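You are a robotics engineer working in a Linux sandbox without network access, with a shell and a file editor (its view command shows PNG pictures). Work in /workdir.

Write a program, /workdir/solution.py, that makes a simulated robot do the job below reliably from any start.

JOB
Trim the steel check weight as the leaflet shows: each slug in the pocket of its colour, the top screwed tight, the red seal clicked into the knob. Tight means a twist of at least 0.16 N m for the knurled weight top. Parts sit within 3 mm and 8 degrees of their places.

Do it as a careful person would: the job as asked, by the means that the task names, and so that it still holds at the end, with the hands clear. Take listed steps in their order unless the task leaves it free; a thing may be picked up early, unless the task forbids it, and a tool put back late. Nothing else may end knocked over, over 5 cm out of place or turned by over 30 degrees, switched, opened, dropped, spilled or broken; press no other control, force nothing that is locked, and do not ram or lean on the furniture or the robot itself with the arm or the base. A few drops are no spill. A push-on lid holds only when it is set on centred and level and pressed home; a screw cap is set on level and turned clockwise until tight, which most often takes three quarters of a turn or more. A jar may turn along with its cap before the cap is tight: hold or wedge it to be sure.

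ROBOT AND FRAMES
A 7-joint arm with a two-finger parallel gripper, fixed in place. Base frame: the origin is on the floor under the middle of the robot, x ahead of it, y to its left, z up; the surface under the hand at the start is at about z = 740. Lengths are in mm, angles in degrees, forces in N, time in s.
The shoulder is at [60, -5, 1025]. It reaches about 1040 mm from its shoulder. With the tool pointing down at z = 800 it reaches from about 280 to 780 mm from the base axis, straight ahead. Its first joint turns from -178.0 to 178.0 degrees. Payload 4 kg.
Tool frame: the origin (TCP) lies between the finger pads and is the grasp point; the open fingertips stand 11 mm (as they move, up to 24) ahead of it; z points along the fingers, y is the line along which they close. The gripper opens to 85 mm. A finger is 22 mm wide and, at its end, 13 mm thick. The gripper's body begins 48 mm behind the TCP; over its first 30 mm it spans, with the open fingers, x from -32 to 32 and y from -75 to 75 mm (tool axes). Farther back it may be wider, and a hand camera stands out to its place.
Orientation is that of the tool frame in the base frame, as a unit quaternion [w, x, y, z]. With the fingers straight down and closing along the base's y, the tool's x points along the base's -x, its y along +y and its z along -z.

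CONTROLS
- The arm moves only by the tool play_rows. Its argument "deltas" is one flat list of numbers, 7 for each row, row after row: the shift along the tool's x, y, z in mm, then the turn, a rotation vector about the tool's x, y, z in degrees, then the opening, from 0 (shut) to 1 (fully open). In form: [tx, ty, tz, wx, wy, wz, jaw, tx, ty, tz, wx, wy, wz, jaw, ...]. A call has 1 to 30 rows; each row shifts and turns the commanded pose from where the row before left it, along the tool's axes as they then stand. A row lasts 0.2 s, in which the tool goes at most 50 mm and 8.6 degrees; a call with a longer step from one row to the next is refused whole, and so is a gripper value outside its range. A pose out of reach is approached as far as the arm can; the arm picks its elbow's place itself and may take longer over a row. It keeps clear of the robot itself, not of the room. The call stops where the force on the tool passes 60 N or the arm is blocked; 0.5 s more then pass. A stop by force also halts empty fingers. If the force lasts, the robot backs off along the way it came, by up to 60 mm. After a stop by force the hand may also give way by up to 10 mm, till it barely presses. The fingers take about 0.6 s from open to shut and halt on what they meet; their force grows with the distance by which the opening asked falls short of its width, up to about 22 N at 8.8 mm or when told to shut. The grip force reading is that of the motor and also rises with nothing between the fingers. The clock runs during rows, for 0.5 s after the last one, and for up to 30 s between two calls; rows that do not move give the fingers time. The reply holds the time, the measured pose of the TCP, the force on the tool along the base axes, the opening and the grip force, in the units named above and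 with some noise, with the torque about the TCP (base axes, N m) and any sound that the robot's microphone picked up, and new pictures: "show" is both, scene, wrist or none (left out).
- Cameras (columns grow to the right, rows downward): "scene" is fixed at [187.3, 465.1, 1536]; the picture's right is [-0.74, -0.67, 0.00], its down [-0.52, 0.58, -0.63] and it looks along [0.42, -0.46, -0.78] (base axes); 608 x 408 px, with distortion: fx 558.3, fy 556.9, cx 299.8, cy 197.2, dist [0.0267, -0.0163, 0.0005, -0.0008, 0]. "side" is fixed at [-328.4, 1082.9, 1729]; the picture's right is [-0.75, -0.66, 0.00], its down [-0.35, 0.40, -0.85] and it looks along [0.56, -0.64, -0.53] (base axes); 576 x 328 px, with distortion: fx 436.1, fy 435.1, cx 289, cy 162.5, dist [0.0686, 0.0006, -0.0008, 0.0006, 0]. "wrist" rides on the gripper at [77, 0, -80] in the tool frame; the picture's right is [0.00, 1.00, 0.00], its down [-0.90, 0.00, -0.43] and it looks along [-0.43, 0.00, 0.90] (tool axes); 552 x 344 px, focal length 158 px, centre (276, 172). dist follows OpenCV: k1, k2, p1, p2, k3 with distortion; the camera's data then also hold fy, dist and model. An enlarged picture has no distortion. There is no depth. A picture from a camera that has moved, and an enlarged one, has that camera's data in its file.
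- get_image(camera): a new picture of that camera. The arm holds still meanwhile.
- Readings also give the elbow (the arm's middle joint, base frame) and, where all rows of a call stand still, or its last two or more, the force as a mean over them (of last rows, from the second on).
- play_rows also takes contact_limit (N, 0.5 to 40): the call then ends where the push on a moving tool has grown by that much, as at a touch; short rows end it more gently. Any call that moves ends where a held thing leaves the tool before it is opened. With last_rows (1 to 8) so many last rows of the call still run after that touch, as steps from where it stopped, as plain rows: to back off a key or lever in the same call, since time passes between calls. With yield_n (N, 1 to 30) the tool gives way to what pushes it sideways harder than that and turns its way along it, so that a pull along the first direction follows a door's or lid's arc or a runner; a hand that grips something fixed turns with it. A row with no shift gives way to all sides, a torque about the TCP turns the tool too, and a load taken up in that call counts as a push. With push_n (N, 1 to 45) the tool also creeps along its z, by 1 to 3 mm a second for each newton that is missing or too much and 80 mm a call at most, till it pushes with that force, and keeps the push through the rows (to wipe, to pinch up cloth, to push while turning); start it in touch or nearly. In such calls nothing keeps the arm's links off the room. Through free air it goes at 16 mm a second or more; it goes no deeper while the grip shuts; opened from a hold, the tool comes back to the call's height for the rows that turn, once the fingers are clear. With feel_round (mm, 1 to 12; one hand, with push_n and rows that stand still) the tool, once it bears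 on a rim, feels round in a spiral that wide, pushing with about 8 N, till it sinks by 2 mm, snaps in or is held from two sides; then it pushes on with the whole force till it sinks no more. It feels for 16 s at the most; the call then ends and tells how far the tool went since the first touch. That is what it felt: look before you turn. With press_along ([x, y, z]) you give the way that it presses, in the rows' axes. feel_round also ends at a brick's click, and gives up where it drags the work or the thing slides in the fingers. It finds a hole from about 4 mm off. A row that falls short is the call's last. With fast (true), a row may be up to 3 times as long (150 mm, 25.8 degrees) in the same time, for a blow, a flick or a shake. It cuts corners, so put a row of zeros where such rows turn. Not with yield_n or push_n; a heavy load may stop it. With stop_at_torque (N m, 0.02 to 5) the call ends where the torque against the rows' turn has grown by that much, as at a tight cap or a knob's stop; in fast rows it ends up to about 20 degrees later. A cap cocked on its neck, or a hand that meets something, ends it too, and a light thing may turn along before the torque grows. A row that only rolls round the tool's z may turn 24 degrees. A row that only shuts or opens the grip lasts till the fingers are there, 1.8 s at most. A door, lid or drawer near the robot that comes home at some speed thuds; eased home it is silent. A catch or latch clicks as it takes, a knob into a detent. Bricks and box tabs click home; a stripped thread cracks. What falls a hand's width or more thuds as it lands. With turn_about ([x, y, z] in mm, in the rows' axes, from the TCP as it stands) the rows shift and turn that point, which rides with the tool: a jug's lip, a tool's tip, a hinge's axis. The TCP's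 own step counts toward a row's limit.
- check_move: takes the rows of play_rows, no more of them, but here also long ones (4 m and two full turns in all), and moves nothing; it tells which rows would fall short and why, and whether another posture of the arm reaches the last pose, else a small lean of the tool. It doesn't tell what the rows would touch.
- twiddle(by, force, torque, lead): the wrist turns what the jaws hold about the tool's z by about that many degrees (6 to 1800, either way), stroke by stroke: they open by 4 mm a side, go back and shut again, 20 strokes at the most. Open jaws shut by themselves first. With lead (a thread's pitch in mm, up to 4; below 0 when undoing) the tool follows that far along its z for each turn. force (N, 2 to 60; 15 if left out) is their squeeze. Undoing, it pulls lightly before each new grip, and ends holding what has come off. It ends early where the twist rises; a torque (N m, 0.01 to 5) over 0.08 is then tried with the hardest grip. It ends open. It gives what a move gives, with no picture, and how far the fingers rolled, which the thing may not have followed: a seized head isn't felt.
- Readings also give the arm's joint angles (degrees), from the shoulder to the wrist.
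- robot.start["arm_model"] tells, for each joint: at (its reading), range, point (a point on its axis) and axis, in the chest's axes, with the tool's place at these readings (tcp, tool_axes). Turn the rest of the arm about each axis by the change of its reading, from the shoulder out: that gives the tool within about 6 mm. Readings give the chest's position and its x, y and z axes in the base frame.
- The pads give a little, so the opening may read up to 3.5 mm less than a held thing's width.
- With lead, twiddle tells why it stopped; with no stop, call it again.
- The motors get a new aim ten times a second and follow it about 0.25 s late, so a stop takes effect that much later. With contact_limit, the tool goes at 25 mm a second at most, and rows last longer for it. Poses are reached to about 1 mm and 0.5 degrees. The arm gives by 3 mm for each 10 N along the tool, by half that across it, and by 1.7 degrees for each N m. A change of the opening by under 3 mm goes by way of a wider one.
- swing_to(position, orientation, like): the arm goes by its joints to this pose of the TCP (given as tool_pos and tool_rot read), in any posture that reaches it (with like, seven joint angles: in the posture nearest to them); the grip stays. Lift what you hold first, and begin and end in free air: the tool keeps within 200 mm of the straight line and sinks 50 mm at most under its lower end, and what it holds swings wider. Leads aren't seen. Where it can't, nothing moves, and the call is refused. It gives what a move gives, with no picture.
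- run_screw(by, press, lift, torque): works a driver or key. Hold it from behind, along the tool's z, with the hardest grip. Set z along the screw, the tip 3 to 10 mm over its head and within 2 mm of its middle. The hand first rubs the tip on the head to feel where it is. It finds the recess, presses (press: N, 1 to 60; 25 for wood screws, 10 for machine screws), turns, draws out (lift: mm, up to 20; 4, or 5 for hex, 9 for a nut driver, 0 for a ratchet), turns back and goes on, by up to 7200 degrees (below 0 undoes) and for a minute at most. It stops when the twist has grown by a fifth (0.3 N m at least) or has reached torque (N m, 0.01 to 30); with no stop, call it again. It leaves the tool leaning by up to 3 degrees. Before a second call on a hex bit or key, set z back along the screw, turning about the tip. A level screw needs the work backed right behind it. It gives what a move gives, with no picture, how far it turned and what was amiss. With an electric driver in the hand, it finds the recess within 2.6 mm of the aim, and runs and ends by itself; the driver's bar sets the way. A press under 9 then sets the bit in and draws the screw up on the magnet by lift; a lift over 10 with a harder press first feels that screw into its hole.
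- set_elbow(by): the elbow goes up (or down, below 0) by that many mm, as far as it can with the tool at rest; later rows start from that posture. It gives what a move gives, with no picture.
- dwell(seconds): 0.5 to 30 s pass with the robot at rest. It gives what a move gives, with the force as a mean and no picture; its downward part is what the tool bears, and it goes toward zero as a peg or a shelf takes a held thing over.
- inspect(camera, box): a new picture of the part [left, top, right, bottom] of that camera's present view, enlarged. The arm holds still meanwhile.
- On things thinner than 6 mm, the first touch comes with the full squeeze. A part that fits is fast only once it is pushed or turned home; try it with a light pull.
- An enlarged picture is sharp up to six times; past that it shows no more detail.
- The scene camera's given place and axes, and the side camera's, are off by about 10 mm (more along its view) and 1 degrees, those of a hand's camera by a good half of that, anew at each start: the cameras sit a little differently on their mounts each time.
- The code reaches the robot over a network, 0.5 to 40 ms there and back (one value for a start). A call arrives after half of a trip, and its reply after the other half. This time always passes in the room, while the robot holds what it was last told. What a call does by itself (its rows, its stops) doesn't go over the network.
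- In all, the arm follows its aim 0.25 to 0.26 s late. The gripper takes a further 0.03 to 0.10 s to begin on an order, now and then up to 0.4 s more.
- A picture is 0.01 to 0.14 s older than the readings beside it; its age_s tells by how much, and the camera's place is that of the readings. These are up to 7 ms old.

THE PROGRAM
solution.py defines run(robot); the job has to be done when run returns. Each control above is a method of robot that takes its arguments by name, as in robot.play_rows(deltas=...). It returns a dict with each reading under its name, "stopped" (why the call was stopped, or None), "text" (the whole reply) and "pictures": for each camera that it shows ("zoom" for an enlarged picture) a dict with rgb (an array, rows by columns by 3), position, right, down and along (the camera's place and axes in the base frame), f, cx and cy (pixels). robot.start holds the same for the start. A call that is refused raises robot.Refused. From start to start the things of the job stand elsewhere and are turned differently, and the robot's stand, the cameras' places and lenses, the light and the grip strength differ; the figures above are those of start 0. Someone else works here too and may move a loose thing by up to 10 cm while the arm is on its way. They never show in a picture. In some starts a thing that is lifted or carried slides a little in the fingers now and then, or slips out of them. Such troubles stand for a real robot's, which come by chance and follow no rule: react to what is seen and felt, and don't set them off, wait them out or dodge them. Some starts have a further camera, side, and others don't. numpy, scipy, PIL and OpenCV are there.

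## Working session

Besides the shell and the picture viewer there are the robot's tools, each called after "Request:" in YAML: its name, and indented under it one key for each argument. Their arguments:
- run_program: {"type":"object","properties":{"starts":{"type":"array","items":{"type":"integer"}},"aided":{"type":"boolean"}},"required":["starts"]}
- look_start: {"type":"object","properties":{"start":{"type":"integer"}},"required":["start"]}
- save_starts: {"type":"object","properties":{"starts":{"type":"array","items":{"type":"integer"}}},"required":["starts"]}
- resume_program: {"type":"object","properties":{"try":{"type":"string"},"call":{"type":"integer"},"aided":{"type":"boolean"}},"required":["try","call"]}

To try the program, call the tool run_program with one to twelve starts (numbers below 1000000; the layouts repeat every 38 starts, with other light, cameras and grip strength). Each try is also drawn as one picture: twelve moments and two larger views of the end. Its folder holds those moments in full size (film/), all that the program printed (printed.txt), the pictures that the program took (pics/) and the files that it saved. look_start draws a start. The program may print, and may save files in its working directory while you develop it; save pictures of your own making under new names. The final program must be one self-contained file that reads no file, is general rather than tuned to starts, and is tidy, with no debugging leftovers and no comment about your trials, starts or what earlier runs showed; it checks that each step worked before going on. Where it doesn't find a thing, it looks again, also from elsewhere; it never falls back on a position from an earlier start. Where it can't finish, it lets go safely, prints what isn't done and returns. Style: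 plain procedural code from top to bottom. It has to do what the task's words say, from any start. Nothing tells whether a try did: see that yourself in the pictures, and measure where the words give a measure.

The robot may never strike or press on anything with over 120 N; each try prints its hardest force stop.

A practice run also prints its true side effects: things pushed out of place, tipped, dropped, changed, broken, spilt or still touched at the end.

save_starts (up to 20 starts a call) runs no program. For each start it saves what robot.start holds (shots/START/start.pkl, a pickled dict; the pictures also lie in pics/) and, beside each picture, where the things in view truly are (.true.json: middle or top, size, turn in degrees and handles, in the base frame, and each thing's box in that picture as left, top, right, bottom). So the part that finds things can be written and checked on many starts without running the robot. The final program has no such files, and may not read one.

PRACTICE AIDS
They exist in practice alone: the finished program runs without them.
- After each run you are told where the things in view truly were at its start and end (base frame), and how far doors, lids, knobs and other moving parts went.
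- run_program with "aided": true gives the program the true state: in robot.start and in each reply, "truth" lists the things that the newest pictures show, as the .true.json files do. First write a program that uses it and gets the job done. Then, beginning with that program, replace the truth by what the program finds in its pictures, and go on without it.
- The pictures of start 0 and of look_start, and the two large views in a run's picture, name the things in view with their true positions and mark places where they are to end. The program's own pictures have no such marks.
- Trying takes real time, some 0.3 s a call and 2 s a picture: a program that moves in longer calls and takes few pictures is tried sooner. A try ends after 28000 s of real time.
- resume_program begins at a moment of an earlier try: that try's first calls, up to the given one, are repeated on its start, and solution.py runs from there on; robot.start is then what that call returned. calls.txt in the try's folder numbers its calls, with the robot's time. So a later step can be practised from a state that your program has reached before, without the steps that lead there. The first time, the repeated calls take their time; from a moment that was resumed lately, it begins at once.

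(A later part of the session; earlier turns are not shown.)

```bash
cd /workdir && cat src/g_job.py
```

```text
# ---------------------------------------------------------------- picking up and setting down

def righting_lean(axis):
    """The lean at which a part stands upright that has this axis in the tool's axes; 180 if there is none."""
    return 180.0 if abs(axis[1]) > 0.5 else np.degrees(np.arctan2(axis[0], -axis[2]))


def mouth_of(name):
    """The middle of the opening that a part goes into, or onto."""
    if name in SLUG_RADIUS:
        return bench["pockets"][name]
    return bench["parts"]["body"]["foot"] + UP * (BODY_HEIGHT if name == "top" else KNOB_HEIGHT)


def least_lean(name):
    """How far the hand has to lean to bring a part over its seat."""
    point = mouth_of(name) + UP * (length_of(name) + 45)
    return next((lean for lean in range(0, 30, 5) if joints_for(hand_pose(point, outward(point), lean))), 30)


def purchase(pose, points, width):
    """How far inside the edges of the finger pads the best covered of these points lies."""
    local = (points - pose[:3]) @ frame(pose)
    return np.minimum(11 - abs(local[:, 0]), tip_reach(width) - local[:, 2]).max()


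def grips(part):
    """Ways to take hold of a part, as (effort, pose, width, opening)."""
    name, axis, tilt = part["name"], part["axis"], tilt_of(part)
    start, end, radius = SHAPES[name][0 if name == "top" and tilt else -1]
    depth, wanted = GRIP_DEPTH[name] / 2, least_lean(name)
    if tilt % 180:
        ways = product(heading_of(axis) + np.arange(0, 360, 90 if tilt == 90 else 180), (0, -15, 15, -30, 30),
                       range(-40, 61, 10))
        along = end - 7
    else:
        ways = product(range(0, 360, 15), (0,), (-40, -30, -20, -10, 0, 5, 10, 15, 20, 30, 40, 50, 60))
        along = start + depth if tilt else end - depth
    core = part["foot"] + np.arange(start + 3, end - 2.5, 1.0)[:, None] * axis
    disc = middle_of(part) + (SHAPES[name][0][2] - 3) * CIRCLE @ basis(part)
    for heading, skew, lean in ways:
        square = frame([0, 0, 0, heading, lean])
        endwise = abs(square[:, 1] @ axis) > 0.5
        if endwise and skew:
            continue
        width = length_of(name) if endwise else 2 * radius
        hold = middle_of(part) if endwise else part["foot"] + along * axis
        righting = righting_lean(square.T @ axis)
        regrips = (not -42 < righting < 62) + (not -132 < righting < 152)  # by way of lying, of being moved
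        effort = (0.25 * min(abs(righting - wanted), 60) + 12 * regrips + 6 * (wanted > 0 and righting < wanted - 1)
                  + 0.3 * abs(skew))
        centred = backed(hand_pose(hold, heading + skew, lean), tip_reach(width) - depth)
        effort += abs(centred[3] - outward(centred)) / 50
        for aside in (0, -4, 4, -8, 8):
            pose = shifted(centred, aside * frame(centred)[:, 0])
            pose[2] += max(part["floor"] + FLOOR_GAP - lowest(pose, hand_boxes(width)[:1])[0], 0)
            margin = purchase(pose, disc if endwise else core, width)
            for spare in (JAW_PLAY, 5) if margin > 1.5 else ():
                yield (effort + 0.7 * abs(aside) + 2 * (JAW_PLAY - spare) + 6 * max(3.5 - margin, 0), pose,
                       width, min(width + spare + 0.35 * abs(skew), FULL_OPENING))


def choose_grip(part, limit=np.inf, inertia=0.0):
    """The easiest grip that is within reach, has room and costs under a limit, as (cost, pose, width, opening).

    Inertia is the added cost of a grip that the hand does not stand ready for.
    """
    points, own = obstacles(without=part["name"]), surface(part)
    points = points[np.linalg.norm(points - part["foot"], axis=1) < 450]
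    either_way = part["name"] in SLUG_RADIUS and tilt_of(part) == 90
    options = [(effort + inertia * min(abs(backed(pose, STANDOFF) - arm["pose"]).max() / 8, 1), pose, *sizes)
               for effort, pose, *sizes in (*grips(part), *(grips(end_for_end(part)) if either_way else ()))]
    best = None
    for effort, pose, width, opening in sorted(options, key=lambda option: option[0]):
        if effort > limit:
            break
        poses = [pose, backed(pose, 15), backed(pose, STANDOFF), shifted(pose, 15 * UP), shifted(pose, 35 * UP)]
        boxes = hand_boxes(opening)
        if lowest(pose, boxes[1:]).min() < bench["table"] + 10 or any(joints_for(other) is None for other in poses):
            continue
        if any(gap(pose, boxes, cloud) < 1.5 for cloud in (own, points)):
            continue
        room = min(gap(other, boxes, points) for other in poses)
        cost = (effort + max(12 - room, 0) ** 2 / 5 + litter_cost(poses[:2], boxes)
                + 30 * (not in_sight(part, poses[2])) + 40 * (times_failed(pose) + times_failed(poses[2])))
        if room >= 1.5 and cost < limit:
            limit, best = cost, (cost, pose, width, opening)
    return best


def stand_ready(name):
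    """Bring the open fingers before a part and see that it stays put; return it and the grip's pose and width."""
    looks = 0
    for _ in range(16):
        part = bench["parts"].get(name) or search(name)
        viewpoint = new_viewpoint(part)
        if viewpoint is not None:
            travel(viewpoint)
            examine(part)
            looks = 0
            continue
        grip = choose_grip(part, inertia=4.0 * looks)
        if grip is None:
            del bench["parts"][name]
            raise Trouble(f"the fingers have no room or reach for the {label(name)}")
        _, pose, width, opening = grip
        ready = backed(pose, STANDOFF)
        if looks >= 2 and abs(ready - arm["pose"]).max() < 3 and opening <= arm["opening"]:
            return part, pose, width
        arm["opening"] = opening
        if abs(ready - arm["pose"]).max() > 5:
            travel(ready)
        else:
            settle(ready, 1.0)
        looks = looks + 1 if examine(part) else 0
    raise Trouble(f"the {label(name)} did not show steadily at one place")


def pick_up(name):
    """Grip a part, check its width and lift it."""
    part, pose, width = stand_ready(name)
    opening = arm["opening"]
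    settle(backed(pose, GRIP_DEPTH[name] + 12), 0.8)
    stopped_short = feel_to(pose, 4) and np.linalg.norm(arm["at"] - pose[:3]) > 3
    overlap = surface(part)[:, 2].max() - lowest(arm["pose"], hand_boxes(opening)[:1])[0]
    blocked = stopped_short and overlap < 3
    if not blocked:
        set_jaws(0)
    del bench["parts"][name]
    bench["handled"].append(name)
    bench["sightings"] = [other for other in bench["sightings"] if apart(other, part) > 25]
    bench["failed poses"].append(pose)
    told_by_size = name in SLUG_RADIUS and tilt_of(part) and not stopped_short
    if blocked or abs(arm["width"] - width) > (1.3 if told_by_size else 3):
        report = "the fingers met something" if blocked else f"the fingers shut to {arm['width']:.0f} mm"
        let_go(max(opening, arm["width"] + 4 * (not blocked)))
        raise Trouble(f"{report} at the {label(name)}")
    if name in SLUG_RADIUS and part["axis"] @ arm["axes"][:, 2] > 0:
        part = end_for_end(part)
    foot, axis = arm["axes"].T @ (part["foot"] - arm["at"]), arm["axes"].T @ part["axis"]
    axis = unit(axis * ([0, 1, 0] if abs(axis[1]) > 0.7 else [1, 0, 1]))
    foot[1] = -axis[1] * length_of(name) / 2
    arm["held"] = {"name": name, "foot": foot, "axis": axis, "width": arm["width"], "source": (pose, part)}
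    arm["heard"] = ""
    move(shifted(arm["pose"], 35 * UP))
    bench.update({"mistaken": [], "failed poses": [], "vain searches": 0})


def in_hand():
    """The held part in the base frame."""
    held = arm["held"]
    return {"name": held["name"], "foot": arm["at"] + arm["axes"] @ held["foot"], "axis": arm["axes"] @ held["axis"]}


def holding_at(foot, heading, lean):
    """The hand pose that puts the held part's foot at a point."""
    pose = hand_pose(foot, heading, lean)
    return shifted(pose, -frame(pose) @ arm["held"]["foot"])


def let_go(opening):
    """Open the fingers this far and draw them back."""
    arm["held"] = None
    set_jaws(opening)
    move(within_reach(backed(arm["pose"], STANDOFF)), step=12)


def free_spots():
    """Places on the table with room all round, the handiest first."""
    cells = bench["cells"]
    room = 4 * cv2.distanceTransform(bench["bare"].astype(np.uint8), cv2.DIST_L2, 5)
    for name, part in bench["parts"].items():
        room = np.minimum(room, np.linalg.norm((cells - middle_of(part))[..., :2], axis=-1) - SHAPES[name][0][2] - 10)
    merit = (np.minimum(room, 75) - 0.15 * abs(np.linalg.norm(cells[..., :2], axis=-1) - 610)
             - 0.08 * np.linalg.norm(cells - arm["at"], axis=-1))
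    merit[room < SHAPES[arm["held"]["name"]][0][2] + 20] = -np.inf
    spots = []
    while len(spots) < 10 and np.isfinite(merit.max()):
        spots.append(cells[np.unravel_index(merit.argmax(), merit.shape)])
        merit[np.linalg.norm(cells - spots[-1], axis=-1) < 55] = -np.inf
    return spots


def set_down():
    """Put the held part on a free spot, so that the next grip is as easy as can be; else put it back."""
    held, points = arm["held"], obstacles()
    name, righting = held["name"], righting_lean(held["axis"])
    boxes = hand_boxes(held["width"] + JAW_PLAY)
    leans = [0.0] if righting == 180 else []
    for tilt in (0, 90, -90, 180) if righting != 180 else ():
        lean = wrap(righting - tilt)
        if abs(lean - np.clip(lean, -40, 60)) < (20 if tilt % 180 else 5):  # it settles by the rest
            leans.append(np.clip(lean, -40, 60))
    options = []
    for (rank, spot), lean in product(enumerate(free_spots()), leans):
        fitting = []
        for turn in range(-150, 151, 30):
            axis = frame(hand_pose(spot, outward(spot) + turn, lean)) @ held["axis"]
            part = resting(name, spot, bench["table"], 90 - 90 * round(axis[2]), heading_of(axis))
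            pose = holding_at(part["foot"], outward(spot) + turn, lean)
            fall = max(bench["table"] - lowest(pose, boxes[:1])[0], 0)  # where the fingers touch first
            pose[2] += fall
            poses = [pose, shifted(pose, 40 * UP), backed(pose, STANDOFF)]
            if lowest(pose, boxes[1:]).min() > bench["table"] + 8 and all(
                    joints_for(other) is not None and gap(other, boxes, points) > 10 for other in poses):
                fitting.append((litter_cost(poses[:1], boxes) + abs(turn) / 60 + rank + fall, pose, part))
        options += fitting if fitting and tilt_of(fitting[0][2]) == 90 else sorted(fitting, key=lambda o: o[0])[:1]
    best = None
    for cost, pose, part in sorted(options, key=lambda option: option[0]):
        limit = best[0] - cost if best else np.inf
        grip = choose_grip(part, limit) if limit > 0.1 * tilt_of(part) else None
        if grip:
            best = cost + grip[0], pose, part
    pose, part = best[1:] if best else held["source"]
    travel(shifted(pose, 40 * UP))
    feel_to(shifted(pose, -8 * UP), 4)
    bench["parts"][name] = part
    let_go(held["width"] + JAW_PLAY)


# ---------------------------------------------------------------- fitting the parts

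def choose_approach():
    """The heading and lean with which the held part goes deepest into its seat, and that depth, or None."""
    held, points = arm["held"], obstacles()
    name, lean, mouth = held["name"], righting_lean(held["axis"]), mouth_of(held["name"])
    if not -33 < lean < (52 if name == "top" else 33):
        return None
    boxes = hand_boxes(held["width"] + 6)
    options = []
    for turn in range(-150, 151, 10):
        pose = holding_at(mouth, outward(mouth) + turn, lean)
        way = [staging(pose), shifted(pose, 20 * UP), pose]
        if any(joints_for(other) is None or gap(other, boxes, points) < 4 for other in way):
            continue
        depth = 0.0
        while depth < SEAT_DEPTH[name] and gap(shifted(pose, -(depth + 0.5) * UP), boxes, points) > 1.0:
            depth += 0.5
        if depth >= (SEAT_DEPTH[name] if name == "top" else 3.5):
            options.append((min(depth, 10) - abs(turn) / 40, pose[3], lean, depth))
    return max(options)[1:] if options else None


def staging(pose):
    """From the pose at a seat's mouth, the one to look from: for a small part, where its seat shows too."""
    return shifted(pose, 28 * UP - (0 if arm["held"]["name"] == "top" else 70) * level(pose[3]))


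def check_hold():
    """See whether the held part has slid or tipped in the fingers, and correct its pose there."""
    held, part = arm["held"], in_hand()
    name, hinge = held["name"], arm["axes"][:, 1]
    head = part["foot"] + part["axis"] * length_of(name)
    if name == "top":
        picture = close_up(head, 24)
        hole = find_knob_hole(picture, head, 9)
        if hole is None:
            raise Trouble("the top does not hang straight in the fingers")
        ray = hole - picture["eye"]
        seen = dict(part, foot=part["foot"] + UP * ray[2] * ((head - hole)[:2] @ ray[:2]) / (ray[:2] @ ray[:2]))
    else:
        picture = with_clues(close_up(middle_of(part), 30), part)
        pivot = head - part["axis"] * GRIP_DEPTH[name] / 2

        def slid(values):
            turn = turned(hinge * 2 * values[1:].sum())
            return dict(part, foot=pivot + turn @ (part["foot"] - pivot) - UP * values[0], axis=turn @ part["axis"])

        seen = best_fit(picture, slid, [1.5] if name == "seal" else [1.5, 1.5], 0.05)
        evidence, area = agreement(picture, seen)
        if evidence < 0.35 * area:
            raise Trouble(f"the {label(name)} does not show in the fingers as it was gripped")
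        if evidence < agreement(picture, part)[0] + 0.04 * area:
            return
    held.update(foot=arm["axes"].T @ (seen["foot"] - arm["at"]), axis=arm["axes"].T @ seen["axis"])


def see_mouth(name):
    """Measure where the seat of a part is now."""
    mouth = mouth_of(name)
    if name == "top":
        return mouth
    picture = close_up(mouth, 26)
    seen = find_knob_hole(picture, mouth, 6) if name == "seal" else fit_ring(picture, name, mouth)
    if seen is None:
        raise Trouble(f"the seat of the {label(name)} does not show where it was")
    return seen


def insert():
    """Set the held part into its seat and let it go; return False if the grip does not allow that."""
    name = arm["held"]["name"]
    enough = 4.0 if name == "top" else 3.0
    for _ in range(4):
        approach = choose_approach()
        if approach is None:
            return False
        pose = holding_at(mouth_of(name), *approach[:2])
        if name == "top":  # it is heavy, and it rolls far if it falls from high up
            carry_low(pose)
        travel(staging(pose))
        check_hold()
        mouth, approach = see_mouth(name), choose_approach()
        if approach is None:
            return False
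        heading, lean, depth = approach
        pose = holding_at(mouth, heading, lean)
        if abs(heading - arm["pose"][3]) > 1:
            travel(staging(pose))
        move(shifted(pose, 20 * UP))
        settle(shifted(pose, 5 * UP), 0.6)
        feel_to(shifted(pose, -(depth + (3 if name == "top" else 0)) * UP), 10)
        if mouth[2] - in_hand()["foot"][2] < enough:
            play([arm["pose"]] * 2, push_n=8, feel_round=4, press_along=[float(value) for value in -arm["aim"][2]])
        if mouth[2] - in_hand()["foot"][2] > enough:
            let_go(arm["held"]["width"] + (12 if name == "top" else 6))
            return True
        move(shifted(pose, 20 * UP), step=10)
        move(staging(pose))
    raise Trouble(f"the {label(name)} would not go into its seat")


def press(point, force):
    """Press down near a point with the shut fingertips; return the height of what they met."""
    poses = [backed(hand_pose(point, outward(point), lean), tip_reach(0)) for lean in (0, 3, 6, 10)]
    pose = next((pose for pose in poses if joints_for(shifted(pose, 12 * UP)) is not None), poses[-1])
    arm["opening"] = 0.0
    travel(within_reach(shifted(pose, 30 * UP)))
    settle(shifted(pose, 10 * UP), 1.0)
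    feel_to(shifted(pose, -(6 + 0.4 * force) * UP), force)
    height = arm["at"][2] - (pose[2] - point[2])
    move(within_reach(shifted(pose, 35 * UP)), step=12)
    return height


def seated(name, proud=0.0):
    """A part in its seat, this much higher than when it is home."""
    return upright(name, mouth_of(name) + (proud - (TOP_HOME_DEPTH if name == "top" else SEAT_DEPTH[name])) * UP)


def proud_by(name, turn=0):
    """Look at the seat of a part; return how much higher than home it stands there, or None if it is not there."""
    home = seated(name)
    head = home["foot"] + length_of(name) * UP
    heading = outward(head) + turn
    travel(within_reach(hand_pose(head - 15 * level(heading) + 65 * UP, heading, 0)))
    picture = with_clues(close_up(head, 32))
    if name == "top":
        hole = find_knob_hole(picture, head, 12)
        slugs = [outlines(dict(seated(slug), hidden=SEAT_DEPTH[slug])) for slug in SLUG_RADIUS]
        paint = np.max([tints(picture["rgb"])[slug] for slug in SLUG_RADIUS], 0)
        if hole is None or np.mean(paint[shown(picture, slugs) > 0.5] > 0.25) > 0.2:
            return None
        ray = hole - picture["eye"]
        proud = ray[2] * ((head - hole)[:2] @ ray[:2]) / (ray[:2] @ ray[:2])
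        return proud if abs(np.cross(unit(ray * [1, 1, 0]), head - hole)[2]) < 4 and proud < 11 else None
    evidence, area, proud = max((*agreement(picture, dict(seated(name, proud), hidden=SEAT_DEPTH[name] - proud)), proud)
                                for proud in np.arange(-2, SEAT_DEPTH[name] + 0.1, 0.5))
    return proud if evidence > 0.5 * area else None


def seat_slug(name, proud):
    """Make sure that a slug is down at the bottom of its pocket."""
    for _ in range(3):
        if proud is not None and proud > 2:
            press(seated(name, proud)["foot"] + length_of(name) * UP, 6)
            proud = proud_by(name)
    if proud is None or proud > 2:
        raise Trouble(f"the {label(name)} does not go down in its pocket")


def tighten():
    """Turn on in small steps till the twist rises sharply; return the highest clockwise twist measured."""
    twists = [0.0]
    while len(twists) <= 48 and twists[-1] < FIRM_TWIST:
        play([arm["pose"] - [0, 0, 0, 1.0 if twists[-1] < 0.1 else 0.5, 0]])
        twists.append(np.mean([note(arm["robot"].dwell(seconds=0.5))["moment"][2] for _ in range(3)]))
    return max(twists)


def screw_top(proud):
    """Turn the top clockwise by its knob, stroke by stroke, till the measured twist shows it tight."""
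    width, turns = 2 * SHAPES["top"][-1][2], 0.0
    for stroke in range(8):
        knob = mouth_of("seal") + max(min(proud, 5) - turns * THREAD_PITCH, 0) * UP
        pose = hand_pose(knob + (tip_reach(width) - GRIP_DEPTH["top"]) * UP, outward(knob) + 150, 0)
        arm["opening"] = width + 14
        if stroke == 0:
            travel(within_reach(shifted(pose, 40 * UP)))
            settle(within_reach(shifted(pose, 17 * UP)), 1.0)
            if feel_to(pose, 4):
                raise Trouble("the fingers met something beside the knob")
        else:
            move(pose, turn=20)
        settle(pose, 0.5)
        set_jaws(0)
        if abs(arm["width"] - width) > 3:
            raise Trouble(f"the fingers shut to {arm['width']:.0f} mm at the knob")
        end = np.array([*arm["pose"][:3], pose[3] - 285, 0])
        stopped = play(between(arm["pose"], end, 25, 10), push_n=4, stop_at_torque=SAFE_TWIST)
        turns += (pose[3] - arm["pose"][3]) / 360
        twist = tighten() if stopped else 0.0
        if twist > SAFE_TWIST:
            let_go(width + 14)
            return twist, turns
        set_jaws(width + 14)
    raise Trouble("the top turns on without getting tight")


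def seat_top(proud):
    """Screw the top on and check by touch that it has gone all the way down."""
    twist, turns = screw_top(proud)
    knob = mouth_of("seal")
    height = press(knob, 4)
    if abs(height - knob[2]) > 2.5:
        raise Trouble(f"after {turns:.1f} turns the top is tight {height - knob[2]:.1f} mm off its place")
    print(f"The top was screwed on by {turns:.1f} turns, to {twist:.2f} N m.")


def seat_seal():
    """Press the seal into the knob till it clicks."""
    head = seated("seal")["foot"] + length_of("seal") * UP
    for force in (18, 26, 36):
        press(head, force)
        if "snap" in arm["heard"] or "click" in arm["heard"]:
            return
    raise Trouble("no click of the seal was heard")


def bring(name):
    """Set a part into its seat, putting it down for a new grip where that is needed."""
    for _ in range(6):
        pick_up(name)
        if insert():
            return
        set_down()
    raise Trouble(f"no suitable grip on the {label(name)} was found")


def make_safe():
    """Put down what the hand holds, open it and draw it back."""
    if arm["held"]:
        try:
            set_down()
        except Trouble as trouble:
            print("While putting it down:", trouble)
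    if arm["held"]:
        drop = lowest(arm["pose"], hand_boxes(arm["width"], arm["held"])).min() - bench["table"]
        feel_to(shifted(arm["pose"], -(drop + 5) * UP), 4)
        let_go(arm["width"] + JAW_PLAY)
    if arm["opening"] == 0:
        set_jaws(arm["width"] + JAW_PLAY)
    raise_elbow()


def fit(name):
    """Bring a part to its seat and fasten it there; after a mishap, look first whether it is there already."""
    for attempt in range(20):
        try:
            proud = None
            if attempt:
                make_safe()
                proud = proud_by(name, turn=(-40, 0, 40)[attempt % 3])
            if proud is None:
                bring(name)
                proud = proud_by(name)
            if proud is None:
                raise Trouble(f"the {label(name)} does not show in its seat")
            bench["parts"][name] = seated(name, proud)
            if name == "top":
                seat_top(proud)
            elif name == "seal":
                seat_seal()
            else:
                seat_slug(name, proud)
            bench["parts"][name] = seated(name)
            bench["fitted"].append(name)
            return
        except Trouble as trouble:
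            print(f"Trying the {label(name)} again:", trouble)
    raise Trouble(f"the {label(name)} could not be fitted")


def run(robot):
    """Measure the body, then fit the slugs, the top and the seal in turn."""
    arm.clear()
    bench.clear()
    arm.update(robot=robot, opening=FULL_OPENING, held=None, heard="")
    bench.update({"parts": {}, "fitted": ["body"], "handled": [], "leaflets": [], "sightings": [],
                  "mistaken": [], "failed poses": [], "vain searches": 0})
    note(robot.start)
    learn_arm(robot.start)
    learn_camera(robot.start)
    try:
        find_body()
        for name in LOOSE:
            fit(name)
        print("Done: the slugs are in their pockets, the top is tight and the seal has clicked in.")
    except Trouble as trouble:
        print("Stopped:", trouble)
        print("Not done:", ", ".join(label(name) for name in LOOSE if name not in bench["fitted"]))
    try:
        make_safe()
        raise_hand()
    except Trouble as trouble:
        print("The hand could not be raised:", trouble)
```

```bash
cd /workdir && sed -n 45,72p runs/034_start9/log.txt | cut -c1-420; cat dev/trace.py; cat dev/drop.py; cat mk.sh
```

```text
[150.5 c123]   hold [ 0.4  0.  42.8] 0.1 yellow mid [ 454.6 -258.9  878.1] ax [-0.0, 0.0, 1.0] q 0.00 n0 err [ 0.6  0.1 -0.9] tilt 1
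[150.5 c124]   mouth [0.02, 0.37, 0.0]
[150.5 c124]   approach [-33.2   0.1   5.5]
[158.6 c131]   feel False [-0.1  0.6  0.2] foot [-0.1  0.8 -5.3]
[163.7 c136]   proud yellow 0.0
[167.1 c139]   see top mid [ 426.  -414.4  767.5] ax [0.0, 0.0, 1.0] q 0.87 n2 err [ 1.  -0.4 -0.5] tilt 0
[168.4 c141]   see top mid [ 425.6 -414.5  767.5] ax [0.0, 0.0, 1.0] q 0.88 n2 err [ 0.6 -0.5 -0.5] tilt 0
[172.2 c143]   feel False [ 0.1 -0.4 -1.5]
[174.8 c145] picked top [ 425.7 -414.7  839.6  -45.     0. ] held [-0.2  0.  65.2] w 35.5 cpu 1.1
[183.8 c149] DROPPED top tilt [ 339.1 -504.5  812.1 -150.6   65.4]
[186.4 c150] >> Trying the top again: dropped on purpose
[186.4 c151]    joints set_elbow [-24.9, 73.9, 18.6, 53.8, 38.2, 89.1, -128.4] [ 370.9 -485.8  828.9 -150.6   65.4]
[194.9 c154]   proud top None
[197.8 c162]   see seal mid [ 527.7 -197.9  748. ] ax [0.0, 0.0, 1.0] q 0.81 n1 err [ 1.7 -0.9  0. ] tilt 0
[197.8 c162]   see top mid [ 436.8 -656.   767.5] ax [0.0, 0.0, -1.0] q 0.51 n1 err [ 105.8 -140.    -8.5] tilt 90
[203.8 c170]   see seal mid [ 527.7 -197.3  748. ] ax [0.0, 0.0, 1.0] q 0.82 n2 err [ 1.7 -0.3  0. ] tilt 0
[203.8 c170]   see top mid [ 441.7 -629.8  767.5] ax [0.0, 0.0, -1.0] q 0.59 n1 err [ 110.7 -113.8   -8.5] tilt 90
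[211.4 c178]   see seal mid [ 527.8 -197.3  748. ] ax [0.0, 0.0, 1.0] q 0.84 n3 err [ 1.8 -0.3  0. ] tilt 0
[211.4 c178]   see top mid [ 427.1 -692.3  775.5] ax [0.19, -0.98, 0.0] q 0.41 n1 err [  96.1 -176.3   -0.5] tilt 90
[217.5 c186]   see seal mid [ 527.5 -197.5  748. ] ax [0.0, 0.0, 1.0] q 0.84 n4 err [ 1.5 -0.5  0. ] tilt 0
[217.5 c186]   see top mid [ 403.4 -634.   767.5] ax [0.0, 0.0, -1.0] q 0.46 n1 err [  72.4 -118.    -8.5] tilt 90
[224.8 c194]   see seal mid [ 528.  -197.3  748. ] ax [0.0, 0.0, 1.0] q 0.80 n5 err [ 2.  -0.3  0. ] tilt 0
[224.8 c195]    SHORT clock: 229.2 tool_pos: [475.1, -338.4, 1049.8] tool_rot: [0.054, 0.94, -0.294, 0.166] wrist_force: [-0.3, -0.1, 0.9] moment: [0.03, -0.02, 0.0] grip_width: 59.9 grip_force: 0.2 joint angles: [-175.3, -44.1, -87.5, 86.8, -59.5, 81.0, 50.8] elbow: [354.9, 38.2, 1321.0] out of reach, approached as far as the arm can: row 12 (row 12: joint 1 at its end (1 is at the shoulder); short by 5.0 mm and 0.0
[229.2 c195] >> One view of the table was left out: the arm fell short
[231.2 c203]   see top mid [ 437.5 -668.5  775.5] ax [-0.3, 0.95, 0.0] q 0.37 n1 err [ 106.5 -152.5   -0.5] tilt 90
[231.2 c204]    SHORT clock: 234.0 tool_pos: [504.7, -337.8, 1033.6] tool_rot: [0.056, 0.934, -0.313, 0.165] wrist_force: [0.2, 0.6, 0.6] moment: [-0.06, -0.01, -0.01] grip_width: 59.9 grip_force: 0.0 joint angles: [-175.4, -48.5, -87.4, 84.6, -63.2, 81.5, 46.4] elbow: [377.0, 36.7, 1298.7] out of reach, approached as far as the arm can: row 2 (row 2: joint 1 at its end (1 is at the shoulder); short by 33.0 mm and 2.
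[234.0 c204] >> Trying the top again: the arm fell short
[234.0 c205]    joints set_elbow [-175.4, -47.6, -88.8, 84.6, -62.0, 80.3, 45.9] [ 504.7 -337.8 1033.6  -37.1   20.1]


# ======== dev tracing
import builtins, time as _time, pickle, traceback
_log=open('log.txt','w')
np.set_printoptions(precision=1,suppress=True,linewidth=200)
def log(*a):
    builtins.print('[%5.1f c%d]'%(arm['reply']['clock'] if 'reply' in arm else 0,_S['calls']),*a,file=_log); _log.flush()
def print(*a):
    log('>>',*a); builtins.print(*a)
FULL={n:n+' tipped slug' for n in SLUG_RADIUS}; FULL.update(top='knurled weight top',seal='red seal',body='check weight body')
_S=dict(calls=0,truth={},data=[])
class Spy:
    def __init__(s,r): s.r=r; s.start=r.start; s.Refused=r.Refused
    def __getattr__(s,k):
        f=getattr(s.r,k)
        def g(**a):
            _S['calls']+=1
            rep=f(**a)
            if rep.get('truth') and k=='inspect': _S['truth']={t['name']:t for t in rep['truth']}; _S.setdefault('all',{}).update(_S['truth'])
            if rep.get('stopped') or rep.get('heard'): log('   stop:',(rep.get('stopped') or '')[11:50],rep.get('heard'),rep['tool_pos'],rep['wrist_force'],rep['moment'])
            if k=='play_rows' and not rep.get('stopped') and 'push_n' not in a and np.linalg.norm(np.array(rep['tool_pos'])-arm['pose'][:3])>12: log('   SHORT',rep['text'][:400].replace('\n',' '),rep['joint angles'],'wanted',arm['pose'])
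            if k=='set_elbow': log('   joints',k,rep['joint angles'],arm['pose'])
            if k=='dwell': _S.setdefault('tw',[]).append(rep['moment'][2])
            if a.get('feel_round'): log('   feel_round:',rep['tool_pos'])
            return rep
        return g
def vs(p):
    t=_S['truth'].get(FULL[p['name']])
    s='%s mid %s ax %s q %.2f n%d'%(p['name'],middle_of(p),np.round(p['axis'],2).tolist(),p.get('likeness',0),len(p.get('eyes',())))
    return s+(' err %s tilt %s'%(middle_of(p)-t['centre'],t['tilt']) if t else '')
def _wrap(name,after):
    f=globals()[name]
    def g(*a,**k):
        t=_time.process_time(); r=f(*a,**k); after(a,r,_time.process_time()-t); return r
    globals()[name]=g
def _keep(kind,pic,**k):
    _S['data'].append(dict(kind=kind,pic={k:(cv2.imencode('.jpg',v,[1,97,cv2.IMWRITE_JPEG_SAMPLING_FACTOR,cv2.IMWRITE_JPEG_SAMPLING_FACTOR_444])[1] if k=='rgb' else v) for k,v in pic.items() if k in('rgb','eye','axes','f','cx','cy')},truth=_S['truth'],
        arm={k:v for k,v in arm.items() if k not in('robot','reply')},bench=pickle.loads(pickle.dumps({k:v for k,v in bench.items() if k not in('cells','bare','littered')})),calls=_S['calls'],**k))
_wrap('calibrate',lambda a,r,t:log('calib',np.round(arm['mount'],2).tolist(),np.mean(list(r.values()),0),np.round(arm['balance'],2).tolist()))
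_wrap('find_leaflets',lambda a,r,t:log('leaflets',[c.mean(0) for c in r],'green %.3f'%bench['green']))
_wrap('with_clues',lambda a,r,t:_keep('clues',a[0],expected=a[1] if len(a)>1 else None,maps={k:np.packbits(bench[k]) for k in ('bare','littered') if k in bench}))
_wrap('recognise',lambda a,r,t:[log('  see',vs(p)) for p in r.values()]+[log('  cpu %.1f'%t) if t>3 else 0])
_wrap('pick_up',lambda a,r,t:log('picked',a[0],arm['pose'],'held',arm['held']['foot'],'w',arm['width'],'cpu %.1f'%t))
_wrap('choose_approach',lambda a,r,t:log('  approach',None if r is None else np.array(r)))
_wrap('check_hold',lambda a,r,t:log('  hold',arm['held']['foot'],'%.1f'%righting_lean(arm['held']['axis']),vs(in_hand())))
_wrap('see_mouth',lambda a,r,t:log('  mouth',np.round(r-mouth_of(a[0]),2).tolist()))
_wrap('feel_to',lambda a,r,t:log('  feel',r,arm['at']-a[0][:3],*(['foot',in_hand()['foot']-mouth_of(arm['held']['name'])] if arm['held'] else [])))
_wrap('set_down',lambda a,r,t:log('set down',arm['pose'],'cpu %.1f'%t))
_wrap('proud_by',lambda a,r,t:log('  proud',a[0],r))
_wrap('press',lambda a,r,t:log('  press',a[1],'%.1f'%(r-a[0][2]),arm['heard']))
_wrap('tighten',lambda a,r,t:log('  twist %.3f'%r,np.round(np.reshape(_S['tw'][-(len(_S['tw'])//3*3):],(-1,3)).mean(1)*100).astype(int).tolist()[-22:]))
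_wrap('route',lambda a,r,t:log('  NO ROUTE',arm['pose'],a[0]) if r is None else None)
_ms=make_safe
def make_safe():
    _ms()
    pickle.dump(({k:v for k,v in arm.items() if k not in('robot','reply')},dict(bench)),open('state_%d.pkl'%_S['calls'],'wb'))
_run=run
def run(robot):
    try: _run(Spy(robot))
    except Exception: log(traceback.format_exc()); builtins.print('CRASH')
    log('end'); pickle.dump((_S['data'],dict(bench)),open('log.pkl','wb'))

# ======== dev: drop parts on purpose
_PLAN={'top':'tilt'}
_pu=pick_up; _dropped=set()
def pick_up(name):
    _pu(name)
    mode=_PLAN.get(name)
    if not mode or name in _dropped: return
    _dropped.add(name)
    rng=np.random.default_rng(int(abs(arm['at']).sum()*1000))
    p=arm['pose'].copy(); body=bench['parts']['body']['foot']
    if mode=='tilt':
        spot=free_spots()[0]
        for _ in range(50):
            goal=hand_pose(spot+UP*rng.uniform(62,85),outward(spot)+rng.uniform(-90,90),rng.uniform(55,85))
            if joints_for(goal) is not None and route(goal) is not None: break
        travel(goal)
    elif mode=='carry':
        goal=staging(holding_at(mouth_of(name),outward(body),0)); s=rng.uniform(0.2,1)
        goal=p+(goal-p)*[s,s,s**.5,s,s]; goal[4]+=rng.uniform(0,15)
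        if route(goal) is not None: travel(goal)
    elif mode=='body':
        goal=holding_at(body+UP*(mouth_of(name)[2]-body[2]+rng.uniform(14,30))+level(rng.uniform(0,360))*rng.uniform(5,30),outward(body),rng.uniform(0,15))
        travel(shifted(goal,20*UP)); move(goal)
    elif mode.startswith('onto'):
        what,reach,h={'rack':('slug holder',(20,100),15),'pan':('round pan',(45,45),3),'cross':('pan carrier',(35,35),8),'knob':('knurled weight top',(6,6),56),'shoulder':('knurled weight top',(28,28),30)}[mode[5:]]
        t=_S['all'].get(what)
        if t is None: log('no',what); return
        a=t['yaw']+(90 if t['size'][1]>t['size'][0] else 0)
        for _ in range(100):
            c=np.array([*t['centre'][:2],bench['table']+h])+level(a)*rng.uniform(-1,1)*reach[1]*(0.9 if mode!='onto shoulder' else 0)+level(a+90)*rng.uniform(-1,1)*reach[0]*(0.7 if mode!='onto shoulder' else 0)
            if mode=='onto shoulder': c+=level(rng.uniform(0,360))*27
            goal=holding_at(c+UP*rng.uniform(8,16),outward(c)+rng.uniform(-90,90),rng.uniform(10,40))
            if joints_for(goal) is not None and route(shifted(goal,25*UP)) is not None and gap(goal,hand_boxes(arm['width']+25),obstacles())>3: break
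        else: log('no way onto',what); return
        travel(shifted(goal,25*UP)); feel_to(goal,4)
    arm['held']=None; set_jaws(arm['width']+25); arm['robot'].dwell(seconds=1.0)
    log('DROPPED',name,mode,arm['pose']); move(backed(arm['pose'],40))
    raise Trouble('dropped on purpose')
#!/bin/sh
cd /workdir; cat src/[a-z]_*.py "$@" > solution.py; python3 -c "import ast;ast.parse(open('solution.py').read())"; wc -l solution.py
```

```bash
cd /workdir && cat src/c_pics.py src/d_body.py
```

```text
# ---------------------------------------------------------------- pictures

def calibrated(picture, mount=None):
    """A picture with the place where the hand camera really stood for it, and with its axes as columns."""
    mount = arm["mount"] if mount is None else mount
    given = np.column_stack([picture["right"], picture["down"], picture["along"]])
    return dict(picture, eye=picture["position"] + given @ mount[:3], axes=given @ turned(mount[3:]))


def project(picture, points):
    """The pixels at which points show."""
    local = (np.asarray(points, float) - picture["eye"]) @ picture["axes"]
    return local[..., :2] / np.maximum(local[..., 2:], 1e-3) * picture["f"] + [picture["cx"], picture["cy"]]


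def on_plane(picture, pixel, height):
    """The point at this height that shows at a pixel."""
    ray = picture["axes"] @ [pixel[0] - picture["cx"], pixel[1] - picture["cy"], picture["f"]]
    return picture["eye"] + ray * (height - picture["eye"][2]) / ray[2]


def sample(picture, layer, points):
    """The values of a layer of the picture where a 2-D array of points shows; 0 outside it."""
    pixels = np.clip(project(picture, points), -9999, 9999).astype(np.float32)
    return cv2.remap(np.asarray(layer, np.float32), pixels[..., 0], pixels[..., 1], cv2.INTER_LINEAR)


def plane_grid(middle, half, pitch):
    """A level square of points round a middle."""
    steps = np.arange(-half, half + pitch / 2, pitch)
    x, y = np.meshgrid(steps, steps)
    return np.stack([x, y, 0 * x], -1) + middle


def learn_camera(start):
    """Keep the hand camera's lens and its given place on the tool."""
    picture = start["pictures"]["wrist"]
    given = np.column_stack([picture["right"], picture["down"], picture["along"]])
    arm["lens"] = {key: picture[key] for key in ("f", "cx", "cy")}
    arm["size"] = np.array(picture["rgb"].shape[1::-1])
    arm["camera"] = arm["axes"].T @ (picture["position"] - arm["at"]), arm["axes"].T @ given
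    arm.update(mount=np.zeros(6), balance=np.ones(3))


def camera_at(position, axes):
    """The hand camera's view, without a picture, with the tool at this place."""
    offset, given = arm["camera"]
    right, down, along = (axes @ given).T
    return calibrated(dict(arm["lens"], position=position + axes @ offset, right=right, down=down, along=along))


def enlarge(box):
    return calibrated(arm["robot"].inspect(camera="wrist", box=[int(edge) for edge in box])["pictures"]["zoom"])


def close_up(point, radius):
    """An enlarged picture of what lies within this radius of a point."""
    view = camera_at(arm["at"], arm["axes"])
    depth = max((point - view["eye"]) @ view["axes"][:, 2], 40.0)
    half = np.minimum(max(radius * view["f"] / depth, 22) * arm["size"] / arm["size"][1], arm["size"] / 2)
    middle = np.clip(project(view, point), half, arm["size"] - half)
    return enlarge([*(middle - half), *(middle + half)])


def panorama():
    """The view ahead of the fingers, put together from enlarged tiles."""
    zoom = 3
    width, height = arm["size"]
    rgb = np.zeros((int(0.7 * zoom * height), zoom * width, 3), np.uint8)
    lens = {key: zoom * value for key, value in arm["lens"].items()}
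    for top in (0.0, 0.33 * height):
        for left in (0.0, 0.32 * width, 0.64 * width):
            tile = enlarge([left, top, left + 0.36 * width, top + 0.36 * height])
            scale = lens["f"] / tile["f"]
            warp = np.array([[scale, 0, lens["cx"] - scale * tile["cx"]], [0, scale, lens["cy"] - scale * tile["cy"]]])
            cv2.warpAffine(tile["rgb"], warp, rgb.shape[1::-1], dst=rgb, borderMode=cv2.BORDER_TRANSPARENT)
    return dict(tile, rgb=rgb, **lens)


def tints(rgb):
    """How strongly each pixel shows each of the four colours, whatever its brightness."""
    red, green, blue = np.moveaxis((rgb * arm["balance"]).astype(np.float32), -1, 0)
    scale = np.maximum(np.maximum(red, green), blue) + 15
    return {"red": (red - np.maximum(green, blue)) / scale, "green": (green - np.maximum(red, blue)) / scale,
            "blue": (blue - np.maximum(red, green)) / scale, "yellow": (np.minimum(red, green) - blue) / scale,
            "orange": (red - green) / scale, "light": scale}


# ---------------------------------------------------------------- the body and the camera's mount

def spot_pockets(picture, middle, half):
    """The four coloured rings within half of a point, roughly, or None."""
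    grid = plane_grid(middle, half, 1.0)
    colours = tints(sample(picture, picture["rgb"], grid))
    steps = np.arange(-20, 21)
    circle = (abs(np.hypot(*np.meshgrid(steps, steps)) - POCKET_CIRCLE) < 1.5).astype(np.uint8)
    ringness, pattern = {}, 1.0
    for name, radius in SLUG_RADIUS.items():
        contrasts = []
        for way in level(np.arange(12) * 30.0):
            shifts = [np.column_stack([np.eye(2), -way[:2] * (radius + out)]) for out in (RING_OFFSET, 4.7, -1.8)]
            on, outside, inside = (cv2.warpAffine(colours[name], shift, grid.shape[:2]) for shift in shifts)
            contrasts.append(on - np.maximum(outside, inside))
        ringness[name] = np.sort(contrasts, axis=0)[2:8].mean(0)
        pattern = pattern * np.maximum(cv2.dilate(ringness[name], circle), 1e-4)
    best = np.unravel_index(pattern.argmax(), pattern.shape)
    if pattern[best] ** 0.25 < 0.025:
        return None
    near = abs(np.linalg.norm(grid - grid[best], axis=-1) - POCKET_CIRCLE) < 2.5
    pockets = {name: grid[near][ringness[name][near].argmax()] for name in SLUG_RADIUS}
    centre = np.mean(list(pockets.values()), axis=0)
    if any(abs(np.linalg.norm(pocket - centre) - POCKET_CIRCLE) > 3 for pocket in pockets.values()):
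        return None
    return pockets


def fit_ring(picture, name, middle):
    """The exact middle of a pocket's coloured ring near a point, or None."""
    colour = tints(picture["rgb"])[name]
    ways = level(np.arange(72) * 5.0)
    for span in (3.0, 1.5):
        radii = SLUG_RADIUS[name] + RING_OFFSET + np.arange(-span, span + 0.01, 0.05)
        profiles = sample(picture, colour, middle + ways[:, None] * radii[:, None])
        peak = profiles.max(1)
        floor = np.maximum(profiles[:, 0], profiles[:, -1])
        seen = peak - floor > 0.1
        if seen.sum() < 36:
            return None
        weight = np.maximum(profiles - (peak + floor)[:, None] / 2, 0)[seen]
        found = middle + ways[seen] * ((weight * radii).sum(1) / weight.sum(1))[:, None]
        ring = least_squares(lambda c: np.hypot(*(found[:, :2] - c[:2]).T) - c[2], [*middle[:2], radii.mean()],
                             loss="cauchy", f_scale=0.1)
        middle = np.array([*ring.x[:2], middle[2]])
    return middle if abs(ring.x[2] - radii.mean()) < 0.8 and np.median(abs(ring.fun)) < 0.15 else None


def find_knob_hole(picture, guess, half):
    """The middle of the hole in the knob, within half of a point and at its height, or None."""
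    shade = np.log(cv2.GaussianBlur(picture["rgb"], (0, 0), 0.7).mean(-1) + 10).astype(np.float32)
    grid = plane_grid(guess, half, 0.15)
    edge = 0.0
    for way, (radius, drop) in product(CIRCLE, KNOB_HOLE_EDGES):
        outside, inside = (sample(picture, shade, grid + way * (radius + out) - drop * UP) for out in (0.25, -0.25))
        edge = edge + np.tanh(abs(outside - inside) / 0.3) / (2 * len(CIRCLE))
    return grid[edge > 0.96 * edge.max()].mean(0) if edge.max() > 0.33 else None


def calibrate(pockets):
    """See the rings from several sides; solve for their places and for the camera's mount and colour cast."""
    centre = np.mean(list(pockets.values()), axis=0)
    ahead = outward(centre)
    sightings, steel = [], []
    for turn, lean, distance, back, aside in ((0, 15, 170, 30, 110), (0, 15, 170, 30, -110), (-55, 25, 80, 20, 0),
                                              (-110, 0, 65, 20, 0), (0, 5, 50, 80, 0), (110, 0, 65, 20, 0),
                                              (55, 25, 80, 20, 0), (0, 0, 50, 20, 0)):
        pose = backed(hand_pose(centre - back * level(ahead) + aside * level(ahead + 90), ahead + turn, lean), distance)
        if joints_for(pose) is None:
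            continue
        travel(pose)
        picture = close_up(centre, 50)
        eye = picture["eye"]
        views = (spot_pockets(picture, eye + (centre - eye) * scale, 55) for scale in (1, 0.9, 1.1))
        rough = next((np.array(list(view.values())) for view in views if view), None)
        if rough is None:
            continue
        # The camera may sit nearer or farther than given: take the rings at the distance that suits their size.
        scale = POCKET_CIRCLE / np.linalg.norm(rough - rough.mean(0), axis=1).mean()
        rough = eye + (rough - eye) * scale
        for index, name in enumerate(SLUG_RADIUS):
            ring = fit_ring(picture, name, rough[index])
            if ring is not None:
                sightings.append((picture, index, project(picture, ring)))
        steel += list(sample(picture, picture["rgb"], plane_grid(rough.mean(0), 4, 1)).reshape(-1, 3))
    if len(sightings) < 18:
        raise Trouble("the pockets could not be seen from enough sides")

    def misses(unknown):
        mount, middle, angles = np.split(unknown, [6, 9])
        result = []
        for picture, index, pixel in sightings:
            seen = on_plane(calibrated(picture, mount), pixel, middle[2])
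            result += list((seen - middle - POCKET_CIRCLE * level(angles[index]))[:2])
        return np.concatenate([result, 0.01 * mount[:3], 0.1 * mount[3:]])

    guess = [*arm["mount"], *centre, *[heading_of(pocket - centre) for pocket in pockets.values()]]
    solved = least_squares(misses, guess, loss="soft_l1", f_scale=0.3)
    if np.median(abs(solved.fun)) > 0.4:
        raise Trouble("the views of the pockets do not agree")
    arm["mount"], centre, angles = np.split(solved.x, [6, 9])
    steel = np.array([colour for colour in steel if 20 < colour.min() and colour.max() < 240])
    if len(steel):
        arm["balance"] = np.median(steel.mean(1, keepdims=True) / steel, axis=0)
    return {name: centre + POCKET_CIRCLE * level(angle) for name, angle in zip(pockets, angles)}


def keep_body(pockets):
    """Note where the body and its pockets stand, and with that the height of the table."""
    foot = np.mean(list(pockets.values()), axis=0) - BODY_HEIGHT * UP
    bench.update(pockets=pockets, table=foot[2])
    bench["parts"]["body"] = upright("body", foot)


def find_body():
    """Look round for the body, beginning where the scene camera points, and measure it."""
    scene = arm["robot"].start["pictures"]["scene"]
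    ahead = heading_of(scene["position"] + scene["along"] * (TABLE_GUESS - scene["position"][2]) / scene["along"][2])
    for turn, radius in ((0, 520), (0, 440), (25, 560), (-25, 560), (60, 520), (-60, 520)):
        pose = hand_pose(radius * level(ahead + turn) + (TABLE_GUESS + 340) * UP, ahead + turn, 15)
        if joints_for(pose) is None:
            continue
        try:
            swing(pose)
            picture = panorama()
            pockets = spot_pockets(picture, np.array([*picture["eye"][:2], TABLE_GUESS + BODY_HEIGHT]), 400)
            if pockets:
                keep_body(pockets)
                keep_body(calibrate(pockets))
                return
        except Trouble as trouble:
            print("Looking for the body again:", trouble)
            raise_hand()
    raise Trouble("the weight's body was not found")
```

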